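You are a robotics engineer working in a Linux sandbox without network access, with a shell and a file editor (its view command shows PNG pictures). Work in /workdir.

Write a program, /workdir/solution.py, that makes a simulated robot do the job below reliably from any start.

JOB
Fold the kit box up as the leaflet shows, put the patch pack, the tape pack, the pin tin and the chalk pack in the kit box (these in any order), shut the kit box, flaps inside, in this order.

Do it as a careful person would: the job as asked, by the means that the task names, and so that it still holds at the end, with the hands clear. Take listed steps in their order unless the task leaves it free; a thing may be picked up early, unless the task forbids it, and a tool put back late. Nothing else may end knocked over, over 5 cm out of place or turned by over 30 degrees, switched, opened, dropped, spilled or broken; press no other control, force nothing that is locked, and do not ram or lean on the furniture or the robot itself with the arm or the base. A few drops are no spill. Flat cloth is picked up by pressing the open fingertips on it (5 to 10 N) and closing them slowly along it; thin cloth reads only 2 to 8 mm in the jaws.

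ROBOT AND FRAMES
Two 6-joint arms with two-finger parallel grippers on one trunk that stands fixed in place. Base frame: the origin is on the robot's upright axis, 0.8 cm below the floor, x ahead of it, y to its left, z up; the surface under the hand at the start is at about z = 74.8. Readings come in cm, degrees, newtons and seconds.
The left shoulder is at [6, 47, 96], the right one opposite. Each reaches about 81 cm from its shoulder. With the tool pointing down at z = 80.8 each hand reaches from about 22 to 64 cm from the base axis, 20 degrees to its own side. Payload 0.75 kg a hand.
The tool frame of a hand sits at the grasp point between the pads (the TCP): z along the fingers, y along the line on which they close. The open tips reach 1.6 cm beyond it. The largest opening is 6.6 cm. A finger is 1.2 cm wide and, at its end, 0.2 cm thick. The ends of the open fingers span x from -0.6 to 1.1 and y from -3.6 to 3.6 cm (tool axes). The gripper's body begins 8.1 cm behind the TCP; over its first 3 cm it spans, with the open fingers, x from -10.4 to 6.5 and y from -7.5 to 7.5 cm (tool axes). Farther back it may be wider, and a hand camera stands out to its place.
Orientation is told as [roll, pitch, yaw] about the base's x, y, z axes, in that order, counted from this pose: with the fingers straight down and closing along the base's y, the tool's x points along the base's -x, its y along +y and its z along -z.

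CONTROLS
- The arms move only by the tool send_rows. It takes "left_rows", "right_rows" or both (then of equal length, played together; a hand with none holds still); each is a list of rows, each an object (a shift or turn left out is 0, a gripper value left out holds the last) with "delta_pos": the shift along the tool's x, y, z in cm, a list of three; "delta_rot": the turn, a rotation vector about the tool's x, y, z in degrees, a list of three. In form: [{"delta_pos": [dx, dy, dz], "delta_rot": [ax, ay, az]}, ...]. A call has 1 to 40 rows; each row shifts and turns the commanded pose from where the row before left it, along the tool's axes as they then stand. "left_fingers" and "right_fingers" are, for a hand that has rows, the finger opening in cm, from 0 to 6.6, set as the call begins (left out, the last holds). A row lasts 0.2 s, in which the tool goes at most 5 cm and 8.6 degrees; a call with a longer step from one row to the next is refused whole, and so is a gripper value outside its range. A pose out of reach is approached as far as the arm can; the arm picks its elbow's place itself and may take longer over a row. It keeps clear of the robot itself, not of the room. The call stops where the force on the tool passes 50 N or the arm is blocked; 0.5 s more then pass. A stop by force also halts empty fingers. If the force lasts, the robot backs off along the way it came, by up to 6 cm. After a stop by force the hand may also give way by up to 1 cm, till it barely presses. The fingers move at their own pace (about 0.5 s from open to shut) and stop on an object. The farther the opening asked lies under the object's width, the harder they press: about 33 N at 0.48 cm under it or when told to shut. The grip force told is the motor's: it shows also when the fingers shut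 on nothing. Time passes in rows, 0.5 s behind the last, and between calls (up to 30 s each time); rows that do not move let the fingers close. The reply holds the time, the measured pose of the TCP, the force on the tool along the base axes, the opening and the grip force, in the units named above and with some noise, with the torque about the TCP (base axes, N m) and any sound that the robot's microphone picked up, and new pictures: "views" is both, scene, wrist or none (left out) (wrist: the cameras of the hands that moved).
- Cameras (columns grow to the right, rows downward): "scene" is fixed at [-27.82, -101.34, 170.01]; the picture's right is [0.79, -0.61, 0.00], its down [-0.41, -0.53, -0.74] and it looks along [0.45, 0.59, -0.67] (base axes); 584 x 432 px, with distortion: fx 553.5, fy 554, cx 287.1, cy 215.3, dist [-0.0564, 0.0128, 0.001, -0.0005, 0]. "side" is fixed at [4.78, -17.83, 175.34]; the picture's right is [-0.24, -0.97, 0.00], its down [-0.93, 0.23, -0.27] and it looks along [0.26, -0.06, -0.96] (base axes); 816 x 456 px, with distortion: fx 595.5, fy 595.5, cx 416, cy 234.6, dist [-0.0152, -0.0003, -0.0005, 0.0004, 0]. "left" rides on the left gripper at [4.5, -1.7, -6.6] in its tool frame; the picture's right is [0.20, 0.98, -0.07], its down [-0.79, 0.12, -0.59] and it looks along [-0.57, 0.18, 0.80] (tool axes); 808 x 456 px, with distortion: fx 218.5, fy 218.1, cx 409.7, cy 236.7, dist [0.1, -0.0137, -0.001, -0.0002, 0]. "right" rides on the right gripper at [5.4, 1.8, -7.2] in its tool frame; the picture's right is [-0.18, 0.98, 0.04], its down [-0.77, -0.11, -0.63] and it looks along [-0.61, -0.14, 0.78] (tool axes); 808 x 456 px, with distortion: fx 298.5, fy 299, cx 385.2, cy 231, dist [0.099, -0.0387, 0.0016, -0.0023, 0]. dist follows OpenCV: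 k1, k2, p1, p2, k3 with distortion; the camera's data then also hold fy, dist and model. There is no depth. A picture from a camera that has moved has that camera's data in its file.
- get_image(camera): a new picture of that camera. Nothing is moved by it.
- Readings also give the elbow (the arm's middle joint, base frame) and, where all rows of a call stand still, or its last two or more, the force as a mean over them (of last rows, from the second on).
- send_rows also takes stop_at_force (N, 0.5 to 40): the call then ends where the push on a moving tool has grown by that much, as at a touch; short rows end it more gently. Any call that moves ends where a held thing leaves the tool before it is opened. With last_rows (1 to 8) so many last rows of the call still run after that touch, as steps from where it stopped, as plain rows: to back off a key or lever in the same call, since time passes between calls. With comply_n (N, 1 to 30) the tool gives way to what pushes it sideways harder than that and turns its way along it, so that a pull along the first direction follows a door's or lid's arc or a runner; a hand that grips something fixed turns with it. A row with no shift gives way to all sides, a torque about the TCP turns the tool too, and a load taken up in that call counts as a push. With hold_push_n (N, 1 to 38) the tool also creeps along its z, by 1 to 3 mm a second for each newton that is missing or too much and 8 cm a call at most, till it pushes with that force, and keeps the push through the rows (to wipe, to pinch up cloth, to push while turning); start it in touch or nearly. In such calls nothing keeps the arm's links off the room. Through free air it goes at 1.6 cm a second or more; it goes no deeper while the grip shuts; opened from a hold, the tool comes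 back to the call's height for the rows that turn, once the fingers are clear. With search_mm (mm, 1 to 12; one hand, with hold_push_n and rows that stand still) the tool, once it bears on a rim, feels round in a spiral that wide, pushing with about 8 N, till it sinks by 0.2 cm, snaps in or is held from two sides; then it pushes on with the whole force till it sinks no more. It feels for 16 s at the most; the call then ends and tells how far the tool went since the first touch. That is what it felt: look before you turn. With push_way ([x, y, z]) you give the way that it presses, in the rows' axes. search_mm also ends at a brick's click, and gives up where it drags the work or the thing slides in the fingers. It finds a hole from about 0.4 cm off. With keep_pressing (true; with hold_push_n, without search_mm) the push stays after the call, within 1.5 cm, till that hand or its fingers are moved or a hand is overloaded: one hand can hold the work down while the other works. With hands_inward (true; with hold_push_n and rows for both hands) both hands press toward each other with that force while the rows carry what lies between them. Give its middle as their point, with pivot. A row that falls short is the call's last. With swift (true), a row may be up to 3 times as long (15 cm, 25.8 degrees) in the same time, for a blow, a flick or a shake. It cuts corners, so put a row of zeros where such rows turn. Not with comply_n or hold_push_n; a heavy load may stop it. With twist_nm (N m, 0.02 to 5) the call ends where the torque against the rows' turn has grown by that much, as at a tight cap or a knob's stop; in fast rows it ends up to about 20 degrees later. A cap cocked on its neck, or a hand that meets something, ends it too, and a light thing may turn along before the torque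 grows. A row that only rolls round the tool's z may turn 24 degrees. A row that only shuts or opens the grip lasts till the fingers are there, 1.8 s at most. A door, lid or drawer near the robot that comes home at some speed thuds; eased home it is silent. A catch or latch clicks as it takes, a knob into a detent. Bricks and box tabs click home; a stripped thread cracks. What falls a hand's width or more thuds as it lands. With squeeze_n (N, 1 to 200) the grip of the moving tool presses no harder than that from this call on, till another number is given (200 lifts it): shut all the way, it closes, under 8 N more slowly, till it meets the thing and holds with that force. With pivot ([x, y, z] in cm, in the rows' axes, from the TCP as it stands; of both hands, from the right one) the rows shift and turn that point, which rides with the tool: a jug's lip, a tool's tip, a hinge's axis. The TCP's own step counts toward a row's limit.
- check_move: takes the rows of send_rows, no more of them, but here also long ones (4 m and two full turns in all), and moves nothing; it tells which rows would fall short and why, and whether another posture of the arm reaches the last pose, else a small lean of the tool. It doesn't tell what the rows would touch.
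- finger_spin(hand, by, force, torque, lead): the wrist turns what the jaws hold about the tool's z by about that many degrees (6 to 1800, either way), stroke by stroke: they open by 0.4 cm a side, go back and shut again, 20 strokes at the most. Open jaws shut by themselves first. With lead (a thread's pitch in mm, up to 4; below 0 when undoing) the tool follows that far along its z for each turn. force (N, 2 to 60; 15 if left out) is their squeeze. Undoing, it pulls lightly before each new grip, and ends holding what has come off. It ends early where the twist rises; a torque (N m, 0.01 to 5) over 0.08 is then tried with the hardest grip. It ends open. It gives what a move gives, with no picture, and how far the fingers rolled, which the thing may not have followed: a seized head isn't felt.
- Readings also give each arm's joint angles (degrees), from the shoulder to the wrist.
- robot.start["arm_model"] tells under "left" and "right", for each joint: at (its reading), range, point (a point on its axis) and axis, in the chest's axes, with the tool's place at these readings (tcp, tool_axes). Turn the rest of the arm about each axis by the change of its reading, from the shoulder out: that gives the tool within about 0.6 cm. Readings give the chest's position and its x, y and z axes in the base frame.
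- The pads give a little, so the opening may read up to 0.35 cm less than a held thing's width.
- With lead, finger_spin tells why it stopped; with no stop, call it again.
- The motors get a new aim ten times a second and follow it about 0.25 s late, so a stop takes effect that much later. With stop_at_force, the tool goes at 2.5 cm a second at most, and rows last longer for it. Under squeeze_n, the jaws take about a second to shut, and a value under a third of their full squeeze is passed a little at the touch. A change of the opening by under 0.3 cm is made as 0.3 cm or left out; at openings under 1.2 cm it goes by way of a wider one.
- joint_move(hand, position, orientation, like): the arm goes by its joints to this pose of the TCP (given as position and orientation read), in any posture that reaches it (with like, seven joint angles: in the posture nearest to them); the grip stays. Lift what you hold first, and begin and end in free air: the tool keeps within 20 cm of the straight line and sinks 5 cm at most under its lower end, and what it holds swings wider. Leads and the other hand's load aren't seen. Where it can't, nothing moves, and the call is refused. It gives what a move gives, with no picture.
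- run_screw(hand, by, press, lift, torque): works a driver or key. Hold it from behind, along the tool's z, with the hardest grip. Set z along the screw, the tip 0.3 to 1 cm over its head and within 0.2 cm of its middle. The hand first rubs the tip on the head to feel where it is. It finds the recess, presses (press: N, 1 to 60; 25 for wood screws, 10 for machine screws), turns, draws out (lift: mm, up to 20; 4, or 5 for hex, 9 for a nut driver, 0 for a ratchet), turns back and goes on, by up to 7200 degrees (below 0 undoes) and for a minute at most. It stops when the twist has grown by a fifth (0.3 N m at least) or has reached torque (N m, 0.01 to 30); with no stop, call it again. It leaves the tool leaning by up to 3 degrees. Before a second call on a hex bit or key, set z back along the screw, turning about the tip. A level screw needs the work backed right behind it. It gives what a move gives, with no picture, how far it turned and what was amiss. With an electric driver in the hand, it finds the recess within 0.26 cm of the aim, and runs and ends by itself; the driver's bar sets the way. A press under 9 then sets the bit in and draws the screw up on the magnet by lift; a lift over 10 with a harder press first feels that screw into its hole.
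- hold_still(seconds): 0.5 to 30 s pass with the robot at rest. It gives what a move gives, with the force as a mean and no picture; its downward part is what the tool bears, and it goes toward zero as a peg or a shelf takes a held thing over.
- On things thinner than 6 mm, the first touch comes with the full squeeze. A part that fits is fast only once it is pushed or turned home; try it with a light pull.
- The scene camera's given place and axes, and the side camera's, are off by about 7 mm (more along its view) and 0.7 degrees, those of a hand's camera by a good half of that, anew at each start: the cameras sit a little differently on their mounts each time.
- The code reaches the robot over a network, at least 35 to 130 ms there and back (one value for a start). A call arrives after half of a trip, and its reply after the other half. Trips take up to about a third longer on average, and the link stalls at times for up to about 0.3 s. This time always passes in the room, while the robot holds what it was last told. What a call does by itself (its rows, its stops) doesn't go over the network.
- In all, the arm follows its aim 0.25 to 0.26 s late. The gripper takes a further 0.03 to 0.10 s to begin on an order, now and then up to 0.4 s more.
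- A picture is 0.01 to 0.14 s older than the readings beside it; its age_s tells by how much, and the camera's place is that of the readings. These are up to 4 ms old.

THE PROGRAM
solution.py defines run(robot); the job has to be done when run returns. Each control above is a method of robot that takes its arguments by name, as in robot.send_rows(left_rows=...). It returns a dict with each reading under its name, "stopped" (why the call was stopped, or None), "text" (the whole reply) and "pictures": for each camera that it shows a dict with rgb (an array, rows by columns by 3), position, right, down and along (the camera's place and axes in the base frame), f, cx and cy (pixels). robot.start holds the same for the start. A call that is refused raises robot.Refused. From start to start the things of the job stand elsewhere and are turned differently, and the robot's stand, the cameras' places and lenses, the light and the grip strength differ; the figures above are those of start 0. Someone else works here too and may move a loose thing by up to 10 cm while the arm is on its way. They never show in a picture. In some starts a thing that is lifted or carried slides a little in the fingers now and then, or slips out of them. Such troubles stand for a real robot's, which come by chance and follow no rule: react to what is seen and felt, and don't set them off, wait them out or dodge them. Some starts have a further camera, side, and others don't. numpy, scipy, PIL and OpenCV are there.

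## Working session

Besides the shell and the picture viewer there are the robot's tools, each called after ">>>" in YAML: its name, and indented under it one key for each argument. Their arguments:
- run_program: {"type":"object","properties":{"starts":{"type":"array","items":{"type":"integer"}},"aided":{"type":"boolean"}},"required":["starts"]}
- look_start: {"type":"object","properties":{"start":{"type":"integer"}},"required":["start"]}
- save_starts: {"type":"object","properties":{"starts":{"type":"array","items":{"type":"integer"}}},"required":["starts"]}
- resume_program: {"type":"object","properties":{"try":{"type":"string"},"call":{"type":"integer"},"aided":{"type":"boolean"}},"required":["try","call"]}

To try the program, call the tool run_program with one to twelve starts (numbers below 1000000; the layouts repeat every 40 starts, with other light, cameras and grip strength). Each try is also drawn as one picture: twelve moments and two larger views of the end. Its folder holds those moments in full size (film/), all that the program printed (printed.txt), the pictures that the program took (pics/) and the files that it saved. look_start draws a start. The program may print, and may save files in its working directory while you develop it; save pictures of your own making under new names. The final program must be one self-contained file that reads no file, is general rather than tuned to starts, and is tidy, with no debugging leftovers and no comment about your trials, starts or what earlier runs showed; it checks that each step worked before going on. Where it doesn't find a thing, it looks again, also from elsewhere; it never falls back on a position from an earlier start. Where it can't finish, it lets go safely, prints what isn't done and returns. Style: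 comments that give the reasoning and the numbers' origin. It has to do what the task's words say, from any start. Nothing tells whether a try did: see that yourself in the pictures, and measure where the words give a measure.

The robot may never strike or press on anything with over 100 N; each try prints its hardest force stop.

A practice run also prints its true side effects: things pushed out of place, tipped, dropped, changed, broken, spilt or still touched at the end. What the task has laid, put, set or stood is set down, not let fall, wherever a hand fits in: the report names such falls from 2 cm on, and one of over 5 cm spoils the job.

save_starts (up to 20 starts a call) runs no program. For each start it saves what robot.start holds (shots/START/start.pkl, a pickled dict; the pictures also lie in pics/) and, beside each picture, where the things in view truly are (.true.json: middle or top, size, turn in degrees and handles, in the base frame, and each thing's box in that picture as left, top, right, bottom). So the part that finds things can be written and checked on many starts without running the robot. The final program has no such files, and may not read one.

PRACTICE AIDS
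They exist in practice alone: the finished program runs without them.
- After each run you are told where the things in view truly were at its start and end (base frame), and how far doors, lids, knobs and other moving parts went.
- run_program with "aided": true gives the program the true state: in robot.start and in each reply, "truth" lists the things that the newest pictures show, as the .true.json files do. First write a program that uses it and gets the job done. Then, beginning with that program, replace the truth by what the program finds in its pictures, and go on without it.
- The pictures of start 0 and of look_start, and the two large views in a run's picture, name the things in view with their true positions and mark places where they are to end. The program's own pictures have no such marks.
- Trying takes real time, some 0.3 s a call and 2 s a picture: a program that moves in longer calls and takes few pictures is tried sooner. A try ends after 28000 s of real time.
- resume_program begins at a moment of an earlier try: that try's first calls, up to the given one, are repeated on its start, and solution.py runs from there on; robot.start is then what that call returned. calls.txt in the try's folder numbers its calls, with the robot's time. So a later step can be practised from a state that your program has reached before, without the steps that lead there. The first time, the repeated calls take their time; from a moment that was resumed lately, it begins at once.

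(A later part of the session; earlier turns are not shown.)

```bash
cd /workdir; cat src/p5.py src/p9.py
```

```text
class Scene:
    """All that is known of the table and of what lies on it."""

    def __init__(self):
        self.box = Box(table=74.5)   # the task's figure; calibration finds the true height
        self.things = {}             # those on the table, in the base frame
        self.packed = {}             # those in the box, in its frame
        self.room = None

    def find(self, views, name=None, within=np.inf):
        """Note where some views show one thing, or all; returns whether any was seen."""
        expected = dict.fromkeys(SIZES, carried_by(self.box.pose(), EY * 30)[0])
        expected.update({n: carried_by(self.box.pose(), thing.middle)[0] for n, thing in self.packed.items()})
        expected.update({n: thing.middle for n, thing in self.things.items()})
        in_box = name is not None and np.abs(self.box.to_box(expected[name])).max() < 8
        found = find_things(views, expected, self.box.table + CARD * in_box, within)
        found = {n: thing for n, thing in found.items() if name in (n, None)}
        self.things.update(found)
        return bool(found)

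    def map(self, views):
        self.find(views)
        self.room = Room(views, self.box, self.things.values())

    def card_and_things(self, without=None):
        in_box = np.vstack([card_cloud(self.box.angles)] + [thing.cloud() for thing in self.packed.values()])
        on_table = [thing.cloud() for name, thing in self.things.items() if name != without]
        return cKDTree(np.vstack(on_table + [carried_by(self.box.pose(), in_box)]))

    def gap(self, centres, radii):
        gaps = [platform_gap(centres), centres[:, 2] - self.box.table]
        if self.room:
            gaps += [self.room.gap(centres), self.card_and_things().query(centres)[0]]
        return (np.min(gaps, axis=0) - radii).min()


# ---------------------------------------------------------------- moving about

def bearing_from(hand, point):
    away = point - SHOULDER[hand]
    return np.degrees(np.arctan2(away[1], away[0]))


def leaning(bearing, tilt, heading):
    """Tool axes with the fingers tilted towards `bearing` and the camera facing `heading`."""
    return turn([sin(bearing), -cos(bearing), 0], tilt) @ turn(UP, heading) @ POINTING_DOWN


def spheres_gap(a, b):
    return (norm(a[0][:, None] - b[0]) - a[1][:, None] - b[1]).min()


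class Pilot:
    """Takes the hands through free air and points their cameras."""

    # Drawn in above the robot's platform, out of the other hand's way and sight.
    REST = {"left": (np.array([27.0, 38, 104]), POINTING_DOWN),
            "right": (np.array([27.0, -42, 104]), POINTING_DOWN)}

    def __init__(self, drive, scene):
        self.drive, self.scene = drive, scene
        self.at_work = set()   # hands that must not be sent out of the way

    def gap(self, hand, track, opening, berth=2.5):
        """The least room that the arm has along a joint track; the other arm gets an extra berth."""
        second = self.drive.arms[other(hand)]
        spheres = [np.concatenate(part) for part in zip(*(
            arm_spheres(hand, q + self.drive.arms[hand].offset, opening) for q in track))]
        beside = arm_spheres(second.hand, second.q + second.offset, self.drive.opening(second.hand))
        return min(self.scene.gap(*spheres), spheres_gap(spheres, beside) - berth * (second.hand not in self.at_work))

    def route(self, hand, pose, opening):
        """The lowest clear joint track to a pose, and its gap; leaning the upper arm back lifts it."""
        start, goal = self.drive.arms[hand].q, self.drive.arms[hand].solve(pose)
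        wanted = min(2.5, self.gap(hand, [start, goal], opening) - 0.2)
        routes = []
        for lean, draw in ((0, 0), (7, 0), (9, 5), (15, 0), (20, 12), (28, 0), (38, 22), (50, 15)):
            lift = np.radians([0, -lean, draw, 0, 0, 0])
            lifted = [np.clip(q + lift, np.radians(JOINT_LOW - 2), np.radians(JOINT_HIGH + 2)) for q in (start, goal)]
            corners = [start] + lifted * (lean > 0) + [goal]
            track = [a + (b - a) * t for a, b in zip(corners, corners[1:])
                     for t in np.linspace(0, 1, 2 + int(np.degrees(norm((b - a) * [2, 2, 2, 1, 1, 1])) / 8))[1:]]
            routes.append((self.gap(hand, track, opening), track))
            if routes[-1][0] >= wanted:
                break
        return max(routes, key=lambda route: route[0])

    def travel(self, hand, pose, fingers=None):
        widest = max(self.drive.opening(hand), fingers or 0)
        gap, track = self.route(hand, pose, widest)
        if gap < min(1, self.gap(hand, track, widest, berth=-99)) and pose is not self.REST[hand]:
            self.make_room(hand)
            _, track = self.route(hand, pose, widest)
        at_start, on_the_way = (self.gap(hand, qs, widest, berth=0) for qs in ([self.drive.arms[hand].q], track))
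        if on_the_way < min(0, at_start) - 0.6:
            raise OutOfReach(f"the {hand} hand has no free way to {pose[0].round().tolist()}")
        self.drive.play({hand: track + track[-1:]}, **({} if fingers is None else {hand + "_fingers": fingers}))

    def park(self, hand):
        if norm(self.drive.aim(hand)[0] - self.REST[hand][0]) > 4:
            self.travel(hand, self.REST[hand])

    def make_room(self, hand):
        """Send the other hand to its rest unless it is at work; this one may have to leave first."""
        if other(hand) not in self.at_work:
            try:
                self.park(other(hand))
            except Setback:
                self.park(hand)
                self.park(other(hand))

    def view_from(self, hand, pose, fingers=OPEN):
        self.travel(hand, pose, float(fingers))
        self.drive.resend(hand)
        self.drive.move(hand, views="wrist")
        return View(self.drive, hand)

    def views_from(self, hand, poses):
        """One view more or less does not matter, so those that cannot be had are left out."""
        views = []
        for pose in poses:
            try:
                views.append(self.view_from(hand, pose))
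            except Setback as setback:
                print(f"  a view is left out: {setback}")
        return views

    def viewpoints(self, hand, target, seen_at):
        """Free poses that have a target at one of the given points of the tool frame."""
        bearing, found = bearing_from(hand, target), []
        for point, tilt, swing, heading in product(seen_at, (0, 18, 35, 50), (0, 50, -50), range(-180, 180, 30)):
            axes = leaning(bearing + swing, tilt, heading)
            pose = target - axes @ point, axes
            q, room = inverse(hand, pose)
            looks_down = (axes @ self.drive.arms[hand].mount[1])[2, 2] < -cos(75)
            if (tilt or not swing) and looks_down and room > 1 and self.gap(hand, [q], OPEN, berth=-99) > 3:
                found.append(pose)
        return found


def most_varied(hand, poses, count):
    """So many of the poses that differ most in their joint angles, sorted by wrist roll."""
    joints = np.reshape([inverse(hand, pose)[0] for pose in poses], (-1, 6)) * [2, 2, 2, 1.5, 2, 1]
    chosen = [0][:len(poses)]
    while len(chosen) < min(count, len(poses)):
        chosen.append(norm(joints[:, None] - joints[chosen]).min(axis=1).argmax())
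    return [poses[i] for i in sorted(chosen, key=lambda i: joints[i, 5])]


# ---------------------------------------------------------------- the job

# The leaflet's order. The sides stop at 135 degrees and the inner wall at 125; the wings are
# left springy so that they will grip the side walls; the tuck flap has to end past square.
STEPS = [
    Crease("far side", 0, peak=137, least=74), Crease("near side", 0, peak=137, least=74),
    Crease("inner", 0, peak=130, least=67),
    Ear("far", "back"), Ear("near", "back"), Ear("far", "front"), Ear("near", "front"),
    LiftFront(), RollFront(),
    Crease("near wing", -22.7, peak=105, least=50), Crease("far wing", -22.7, peak=105, least=50),
    Crease("tuck", 0, peak=172, least=96), RaiseLid(),
    # Front row first: its things are held along Y, where the back row would be in the fingers' way.
    Pack("tape pack", (-2.75, 2.9, 0)), Pack("pin tin", (4.5, 2.6, 0)),
    Pack("patch pack", (-3.0, -3.0, 0)), Pack("chalk pack", (3.7, -3.3, 90)),
    WingsIn(), Shut()]

# Fingertip x and y, tilt and heading of views that cover both arms' reach, from above the leaflet's top.
OVERVIEW = {"left": ((27, 5, 0, -10), (38, 12, 18, -20), (40, 30, 18, 0), (27, 33, 0, 10)),
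            "right": ((27, -10, 0, 10), (38, -15, 18, 0), (40, -45, 12, -15), (27, -55, 0, -15), (27, -33, 0, 0))}


class Job:
    """Goes through the steps, with a look at the box after each."""

    def __init__(self, robot):
        self.drive, self.scene = Drive(robot), Scene()
        self.box, self.pilot = self.scene.box, Pilot(self.drive, self.scene)
        self.planner, self.doubted, self.rounds = None, None, 0
        self.left_to_do, self.fetched = list(STEPS), []

    # ---- what the steps are made of

    def move(self, hand, *poses, **options):
        self.drive.move(hand, *map(self.box.to_world, poses), **options)

    def approach(self, hand, pose, fingers, height=None):
        """Go above a pose, clear of the walls, and make sure that the box is still where it was."""
        above = shifted(pose, UP * (height or 9 - pose[0][2]))
        self.pilot.make_room(hand)
        view = self.pilot.view_from(hand, self.box.to_world(above), fingers)
        self.pilot.at_work.add(hand)
        self.check_place(view)
        return view

    def check_place(self, view):
        """A close view can mislead: once a full look has borne the place out, it is not doubted again."""
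        if self.doubted is None or norm(self.doubted[:2] - self.box.place[:2]) > 1.5:
            if seems_moved(view, self.box):
                self.doubted = self.box.place
                raise Setback("the box seems to have been moved")

    def press(self, hand, pose, fingers, newtons):
        self.approach(hand, pose, fingers)
        self.drive.press(hand, self.box.to_world(pose), newtons)

    def pinch(self, hand, pose, newtons):
        self.move(hand, shifted(pose, -pose[1][:, 2] * 4.5), pose)
        self.drive.settle(hand)
        self.drive.move(hand, fingers=0, squeeze_n=newtons, still=6)
        if self.drive.opening(hand) < 0.1:
            raise Setback(f"the {hand} hand shut on nothing")

    def let_go(self, wide=False):
        """Open what grips and lift the working hands off; the lower one pins the card, so it comes last."""
        drive = self.drive
        for hand in sorted(self.pilot.at_work, key=lambda h: -drive.at(h)[0][2]):
            for _ in range(3):
                try:
                    grips = drive.arms[hand].shut or drive.reply[hand + "_gripper_force"] > 3
                    if drive.opening(hand) > 0.1 and (grips or wide):
                        drive.arms[hand].force *= 0.3
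                        drive.move(hand, fingers=OPEN if wide else drive.opening(hand) + 2, still=2)
                    drive.rise(hand, max(2, self.box.table + (14 if wide else 9) - drive.aim(hand)[0][2]))
                    break
                except Setback as setback:
                    print(f"  while letting go, {setback}")
        self.pilot.at_work.clear()

    # ---- looking

    def overview(self, shift=(0, 0, 0)):
        poses = {hand: [(np.array([x, y, 110.0]) + shift, leaning(heading, tilt, heading))
                        for x, y, tilt, heading in OVERVIEW[hand]] for hand in HANDS}
        return [view for hand in HANDS for view in self.pilot.views_from(hand, poses[hand])]

    def calibrated_views(self):
        """Find the blank and calibrate both arms on it; None if its outline does not fit them all."""
        for arm in self.drive.arms.values():
            arm.offset, arm.mount = np.zeros(6), camera_mount(self.drive.robot.start, arm.hand)
        self.scene.room, self.scene.things = None, {}
        views = self.overview()
        self.box.place = np.array([38.0, -15, 0])   # middle of the search: the right arm's half of the table
        search_place([view for view in views if view.arm.hand == "right"], self.box, 24, 60)
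        calibrate(views, self.box, self.drive.arms.values())
        self.scene.map(views)
        near = UP * np.array([[10], [17], [24]])
        for hand, y, count in (("right", -16, 3), ("right", 2, 7), ("left", 5, 8)):
            poses = self.pilot.viewpoints(hand, carried_by(self.box.pose(), EY * y)[0], near)
            views += self.pilot.views_from(hand, most_varied(hand, poses, count))
        return views if calibrate(views, self.box, self.drive.arms.values()) > 0.55 else None

    def survey(self):
        """Calibrate, find the things, map the table and plan where to work."""
        views = self.calibrated_views() or self.calibrated_views()
        if not views:
            raise Setback("the flat blank was not found in the pictures")
        self.scene.find(views)
        for name in SIZES:
            if name not in self.scene.things:
                self.look_for(name)
        self.scene.map(views)
        # The blank is best moved by a standing wall: begin with the side that can be folded where it lies.
        self.left_to_do[:2] = sorted(STEPS[:2], key=lambda side: Options(
            self.scene.room, side.roles(self.box.angles), self.box.angles, side.peak).best(self.box.place)[1])
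        self.planner = Planner(self.scene, self.left_to_do)

    def views_of(self, target, hands, distance=27, slant=0):
        """A view of a point by each hand named, each from another side, and `slant` to 35 degrees more off plumb."""
        views, sights = [], []
        for hand in hands:
            arm = self.drive.arms[hand]
            above_fingertips = carried_by(arm.mount, np.array([0, -0.31, 1]) * distance)   # as the picture has it
            poses = self.pilot.viewpoints(hand, target, above_fingertips)
            if poses:
                ways = np.array([unit(target - point - axes @ arm.mount[0]) for point, axes in poses])
                costs = np.array([norm(inverse(hand, pose)[0] - arm.q) for pose in poses])
                off_plumb = np.degrees(np.arccos(-ways[:, 2]))
                costs += 0.14 * np.abs(off_plumb - np.clip(off_plumb, slant, slant + 35))
                costs += sum(15 * np.maximum(0, ways @ sight - cos(45)) for sight in sights)
                views += self.pilot.views_from(hand, [poses[costs.argmin()]])
                sights.append(ways[costs.argmin()])
        return views

    def look(self, hands, scans=(), slant=0):
        """Measure the box again: its place, and the creases that may have been bent."""
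        box, cloud = self.box, folded_edges(self.box.angles)[0]
        panels = [name for scan in scans for name in scan] or ["floor"]
        middles = [cloud[EDGE_PANEL == list(PANELS).index(name)].mean(axis=0) for name in panels]
        target = carried_by(box.pose(), 0.75 * np.mean(middles, axis=0))[0]
        before = box.place, dict(box.angles)
        outcomes = [(0, *before)]
        for cameras, distance, reaches, enough in (((list(hands) * 2)[:2], 27, [2.5], 0.45),
                                                   (("right", "left", "right"), 27, [2.5, 6, 13], 0.35),
                                                   (("left", "right", "left", "right"), 38, [6, 13, 20], 0.3)):
            views = self.views_of(target, cameras, distance, slant)
            for reach in reaches if views else ():
                box.place, box.angles = before[0], dict(before[1])
                outcomes.append((track(views, box, scans, reach) - reach / 200, box.place, box.angles))
            share, box.place, box.angles = max(outcomes, key=lambda outcome: outcome[0])
            if share > enough:
                return views
        box.place, box.angles = before
        raise Setback("the box is not to be made out in the pictures")

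    def look_for(self, name):
        """A thing is not where it was: look round that spot, then over the whole table."""
        last = self.scene.things.get(name)
        if last and self.scene.find(self.views_of(last.middle, HANDS), name, within=15):
            return
        if not any(self.scene.find(self.overview(shift), name) for shift in ((0, 0, 0), (2, 7, -3))):
            raise Setback(f"the {name} is nowhere to be seen")

    # ---- doing

    def clear_ground(self, step, places, lane):
        """Set aside what is in a step's way. Far things are fetched early, while no lid stands before them."""
        now, later = (self.planner.needed_ground(steps, places) for steps in ([step], self.left_to_do))
        for name, thing in sorted(self.scene.things.items(), key=lambda item: -item[1].middle[1]):
            in_the_way = (np.ptp(lane, axis=0).any() and self.planner.moving().covers(lane, thing).any()
                          or step.peak and self.planner.options[step].covers(places[:1], thing).any())
            if in_the_way or reach_down("left", thing.middle) < -1.5 and self.fetched.count(name) < 3:
                print(f"  setting the {name} aside")
                self.fetched.append(name)
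                try:
                    set_aside(self, name, now, later)
                except Setback as setback:
                    if in_the_way:
                        raise
                    print(f"  {setback}")
                self.let_go()

    def make_ready(self, step):
        """Bring the box to its place for a step."""
        places = self.planner.places(self.left_to_do)
        lane = np.linspace(self.box.place, places[0], 8)
        self.clear_ground(step, places, lane)
        if np.ptp(lane, axis=0).any():
            print(f"  moving the box to {places[0].tolist()}")
            (grip,), _ = self.planner.moving().best(lane)
            self.move_box(grip, lane)
            self.let_go()
            self.look([grip.hand])

    def move_box(self, grip, lane):
        hand, pose, drive = grip.hand, grip.poses[0], self.drive
        if grip.choice == "pinch":
            self.approach(hand, pose, 3.5)
            self.pinch(hand, pose, 25)
        else:
            self.press(hand, pose, OPEN, 14)
        path = []
        for self.box.place in lane:
            path.append(self.box.to_world(pose))
        if grip.choice == "pinch":   # 3 mm up, so that the soft arm never bears on the table
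            drive.move(hand, *[shifted(p, UP * 0.3) for p in path], path[-1], step=1, degrees=3)
            return
        for goal in path[1:]:        # friction holds the soft arm back; aim ahead by as much
            drive.keep_push(hand, 14)
            drive.move(hand, shifted(goal, (drive.aim(hand)[0] - drive.at(hand)[0]) * (1, 1, 0)), step=0.6)
        drive.move(hand, path[-1])

    def carry_out(self, step):
        """Repeat a step till a look shows it done; each extra round is judged a little more mildly."""
        self.doubted, self.rounds, setbacks = None, 0, 0
        while self.rounds < step.rounds + 4 and setbacks < step.rounds + 6:
            options, parts, went_well = self.planner.options[step], (), False
            try:
                self.make_ready(step)
                parts, _ = options.best(self.box.place)
                step.run(self, *parts)
                self.box.angles.update(step.result)
                went_well, self.rounds = True, self.rounds + 1
            except Setback as setback:
                print(f"  {setback}")
                setbacks += 1
                if isinstance(setback, OutOfReach):
                    options.shun(parts)
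            if self.pilot.at_work or not went_well:
                self.let_go(step.may_unfold)
                self.look([part.hand for part in parts] or HANDS, step.scans, step.slant)
            if step.shortfall(self.scene) <= 2 * max(0, self.rounds - step.rounds) and (went_well or step.result):
                return
        raise Setback(f"{step.name} did not succeed")

    def run(self):
        self.survey()
        while self.left_to_do:
            print(self.left_to_do[0].name)
            self.carry_out(self.left_to_do[0])
            self.left_to_do.pop(0)


def run(robot):
    job = Job(robot)
    try:
        job.run()
        print("The kit box is folded, packed and shut.")
    except Exception as trouble:   # whatever it is, the hands have to let go
        print(f"Stopped: {trouble}. Not done: {'; '.join(step.name for step in job.left_to_do)}.")
    job.let_go()
    for hand in HANDS:
        try:
            job.pilot.park(hand)
        except Setback as setback:
            print(f"The {hand} hand stays where it is: {setback}.")
```

```bash
cd /workdir; ls runs | tail -30; cat dev/lg.sh; cat dev/hook.py | head -120
```

```text
070_start159
071_start125
072_start125
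073_start125
074_start125
075_start125
076_start125
077_start125
078_start158
079_start125
080_start158
081_start125
082_start158
083_start125
084_start125
085_start125
086_start125
086_start136
086_start142
086_start151
086_start156
086_start158
086_start160
086_start161
086_start163
086_start168
087_start125
088_start125
089_start125
090_start125
# sh dev/lg.sh RUN "from" "to"  -> compact log section
awk "/^$3/{if(p)exit} /^$2/{p=1} p" /workdir/runs/$1/log.txt | sed 's/^ *//; s/  */ /g; s/\[ /[/g; s/ \]/]/g; s/-0\.\([] ]\)/0\1/g; s/\.\([] ]\)/\1/g; s/\([^0-9]\)0\./\1./g' | cut -c1-170


# ======== dev hook
import pickle, time, zlib, base64, os, traceback
np.set_printoptions(precision=1, suppress=True, linewidth=200)
USE_TRUTH = globals().get('USE_TRUTH', False)
VERBOSE = globals().get('VERBOSE', ())
WARM = globals().get('WARM')
FINE = globals().get('FINE', ())
STOP_AFTER = globals().get('STOP_AFTER')
_print = print
def print(*a):
    with open('log.txt', 'a') as f: _print(*a, file=f)
    if str(a[0]).startswith(('Stopped', 'The ', 'sim ', 'Crash')): _print(*[str(x)[:420 if str(a[0]) == 'Crash' else 130] for x in a])
TN = {'front': 'front wall', 'rim': 'wall top', 'inner': 'inner wall', 'back': 'back wall', 'lid': 'lid', 'tuck': 'lid flap'}
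for a, b in (('far', 'left'), ('near', 'right')):
    TN.update({a + ' side': b + ' side', a + ' front ear': b + ' front ear', a + ' back ear': b + ' back ear', a + ' wing': b + ' lid wing'})
def short(n): return ''.join(w[0] for w in n.split()) if ' ' in n else n[:2]
TRUTH, LOG, LAST = {}, {}, {}
def true_angles(): return {n: TRUTH['kit box ' + t]['now'] for n, t in TN.items() if 'kit box ' + t in TRUTH}
def dump(kind, data):
    with open('log.pkl', 'ab') as f: pickle.dump((kind, data), f)
def packed_views(views):
    return [dict({k: v for k, v in w.__dict__.items() if k in ('q', 'focal', 'centre')}, arm=w.arm.hand, rgb=cv2.imencode('.png', w.rgb)[1], clear=cv2.imencode('.png', w.clear)[1]) for w in views]
def arms_state(job): return {h: (a.offset, a.mount, list(a.mat_colours)) for h, a in job.drive.arms.items()}
_take = Drive.take
def take(self, reply):
    _take(self, reply); TRUTH.update({t['name']: dict(t, t=reply['t']) for t in reply.get('truth') or []})
    for l in reply['text'].split('\n'):
        if l.startswith('heard'): print('   [%d] %s' % (reply['t'], l))
        if 'out of reach' in l: print('   [%d] %s' % (reply['t'], l[:600]), *[(h[0], np.degrees(self.joints(h)).round(), 'aim', np.degrees(self.arms[h].q).round()) for h in HANDS])
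Drive.take = take
def peek(job):
    if 'truth' in job.drive.robot.start or TRUTH:
        for cam in [c for c in ('side', 'scene') if c in LOG.get('cams', ('scene',))][:2 if job.left_to_do and any(v in job.left_to_do[0].name for v in FINE) else 1]:
            r = job.drive.robot.get_image(camera=cam)
            TRUTH.update({t['name']: dict(t, t=job.drive.reply['t']) for t in r.get('truth') or []})
def changed():
    A = true_angles(); s = ' '.join('%s=%d' % (short(n), v) for n, v in A.items() if abs(v - LAST.get(n, 0)) > 2.5)
    LAST.update({n: v for n, v in A.items() if abs(v - LAST.get(n, 0)) > 2.5}); return s
_move, _wait = Drive.move_both, Drive.wait
def report(d, tag, hands):
    job = LOG['job']
    if job.left_to_do and job.pilot.at_work:
        if any(v in job.left_to_do[0].name for v in VERBOSE): peek(job)
        B = job.box.pose()[1]
        print('     ', tag, *['%s %s e%s F%s w%.2f/%d t%.1f' % (h[0], job.box.to_box(d.at(h)[0]), (d.at(h)[0] - d.aim(h)[0]) @ B, np.round(np.array(d.reply[h + '_wrist_force']) @ B).astype(int), d.opening(h), d.reply[h + '_gripper_force'], np.degrees(np.arcsin(d.at(h)[1][2, 1]))) for h in hands], changed())
def move_both(self, paths, *a, **k):
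    n = len(next(iter(paths.values()))); fine = LOG['job'].left_to_do and any(v in LOG['job'].left_to_do[0].name for v in FINE) and n < 9
    for part in [{h: p[i:i + 1] for h, p in paths.items()} for i in range(n)] if fine and n else [paths]:
        _move(self, part, *a, **k); LOG['hands'] = list(paths); report(self, 'm', paths)
def wait(self, s): _wait(self, s); report(self, 'w', LOG['hands'])
Drive.move_both, Drive.wait = move_both, wait
_track = track
def track(views, box, scans, reach):
    job = LOG['job']; before = (box.place.copy(), dict(box.angles), box.table); creases = [n for s in scans for n in s]
    if reach < 3:
        peek(job)
        dump('look', dict(views=packed_views(views), arms=arms_state(job), before=before, creases=creases, truth=dict(TRUTH), t=job.drive.reply['t'], step=job.left_to_do[0].name if job.left_to_do else 'end', things={n: tuple(t) for n, t in job.scene.things.items()}))
    A = true_angles(); share = _track(views, box, scans, reach)
    fresh = lambda n: '' if TRUTH['kit box ' + TN[n]]['t'] > job.drive.reply['t'] - 12 else '?'
    print('   [%d] look%s %.2f %s d%s' % (job.drive.reply['t'], '' if reach < 3 else reach, share, box.place, box.place - before[0]), *['%s=%d%s' % (short(n), box.angles[n], '(%d%s)' % (A[n], fresh(n)) if n in A else '') for n in creases], '|', *[c for c in changed().split() if c.split('=')[0] not in map(short, creases)])
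    return share
_find = Scene.find
def find(self, views, *a, **k):
    job = LOG['job']; before = {n: tuple(t) for n, t in self.things.items()}; r = _find(self, views, *a, **k)
    print('   find', a, k, r, *[(n[:2], t.middle[:2], round(t.heading), round(float(t.length), 1), round(float(t.width), 1), 'd', (t.middle - before[n][0])[:2] if n in before else None) for n, t in self.things.items() if a and n == a[0]])
    if 1: dump('find', dict(args=(a, k), views=packed_views(views), arms=arms_state(job), before=(self.box.place.copy(), dict(self.box.angles), self.box.table), things=before, truth=dict(TRUTH), t=job.drive.reply['t']))
    return r
Scene.find = find
_cal = calibrate
def calibrate(*a):
    r = _cal(*a); print('   calibrate %.2f' % r); return r
_was = seems_moved
def seems_moved(view, box):
    job = LOG['job']; dump('near', dict(views=packed_views([view]), arms=arms_state(job), before=(box.place.copy(), dict(box.angles), box.table), truth=dict(TRUTH), t=job.drive.reply['t'], step=job.left_to_do[0].name))
    return _was(view, box)
def save_state(job):
    S = job.scene; room = dict(S.room.__dict__); room['distance'] = np.packbits(room['distance'] <= 0), room['distance'].shape
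    dump('state', dict(t=job.drive.reply['t'], left=[x.name for x in job.left_to_do], name=job.left_to_do[0].name, arms={h: a.__dict__ for h, a in job.drive.arms.items()}, box=S.box.__dict__, things={n: tuple(t) for n, t in S.things.items()}, packed={n: tuple(t) for n, t in S.packed.items()}, room=room, cams=LOG['cams'], reply={k: v for k, v in job.drive.reply.items() if k not in ('pictures', 'truth')}))
def load_scene(S, W):
    S.box.__dict__.update(W['box']); S.things = {n: Thing(*t) for n, t in W['things'].items()}
    S.packed = {n: Thing(*t) for n, t in W['packed'].items()}; S.room = Room.__new__(Room); S.room.__dict__.update(W['room']); bits, shape = S.room.distance; solid = np.unpackbits(bits)[:np.prod(shape)].reshape(shape) > 0
    S.room.distance = np.float32(ndimage.distance_transform_edt(~solid) - ndimage.distance_transform_edt(solid))
_carry = Job.carry_out
def carry_out(self, step):
    save_state(self); _carry(self, step)
    if STOP_AFTER and STOP_AFTER in step.name: self.left_to_do.pop(0); save_state(self); raise GeneratorExit('dev stop')
Job.carry_out = carry_out
_init = Job.__init__
def init(self, robot):
    LOG['job'] = self; LOG['cams'] = list(robot.start.get('pictures') or ())
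    if not WARM or robot.start['t'] < 1: return _init(self, robot)
    W = min(pickle.loads(zlib.decompress(base64.b64decode(WARM))), key=lambda w: sum(norm(np.subtract(w['reply'][h + '_position'], robot.start[h + '_position'])) for h in HANDS)); LOG['cams'] = W['cams']
    Arm.__init__ = lambda s, hand, reply: s.__dict__.update({'shut': False, **W['arms'][hand]})
    _init(self, robot); self.drive.reply = W['reply']; load_scene(self.scene, W); self.left_to_do = STEPS[[s.name for s in STEPS].index(W['name']):] if type(W['left']) is int else [s for n in W['left'] for s in STEPS if s.name == n]
    def survey(): self.planner = Planner(self.scene, self.left_to_do)
    self.survey = survey
Job.__init__ = init
_job_run = Job.run
def job_run(self):
    try: _job_run(self)
    except Setback: raise
    except Exception: print(traceback.format_exc()); print('Crash', traceback.format_exc()[-400:]); raise
Job.run = job_run
_run = run
def run(robot):
    t0 = time.time()
    try: _run(robot)
    except GeneratorExit as e: print(e)
    except Exception: print(traceback.format_exc()); print('Crash', traceback.format_exc()[-400:])
    print('sim %d real %d' % (LOG['job'].drive.reply['t'], time.time() - t0))
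```

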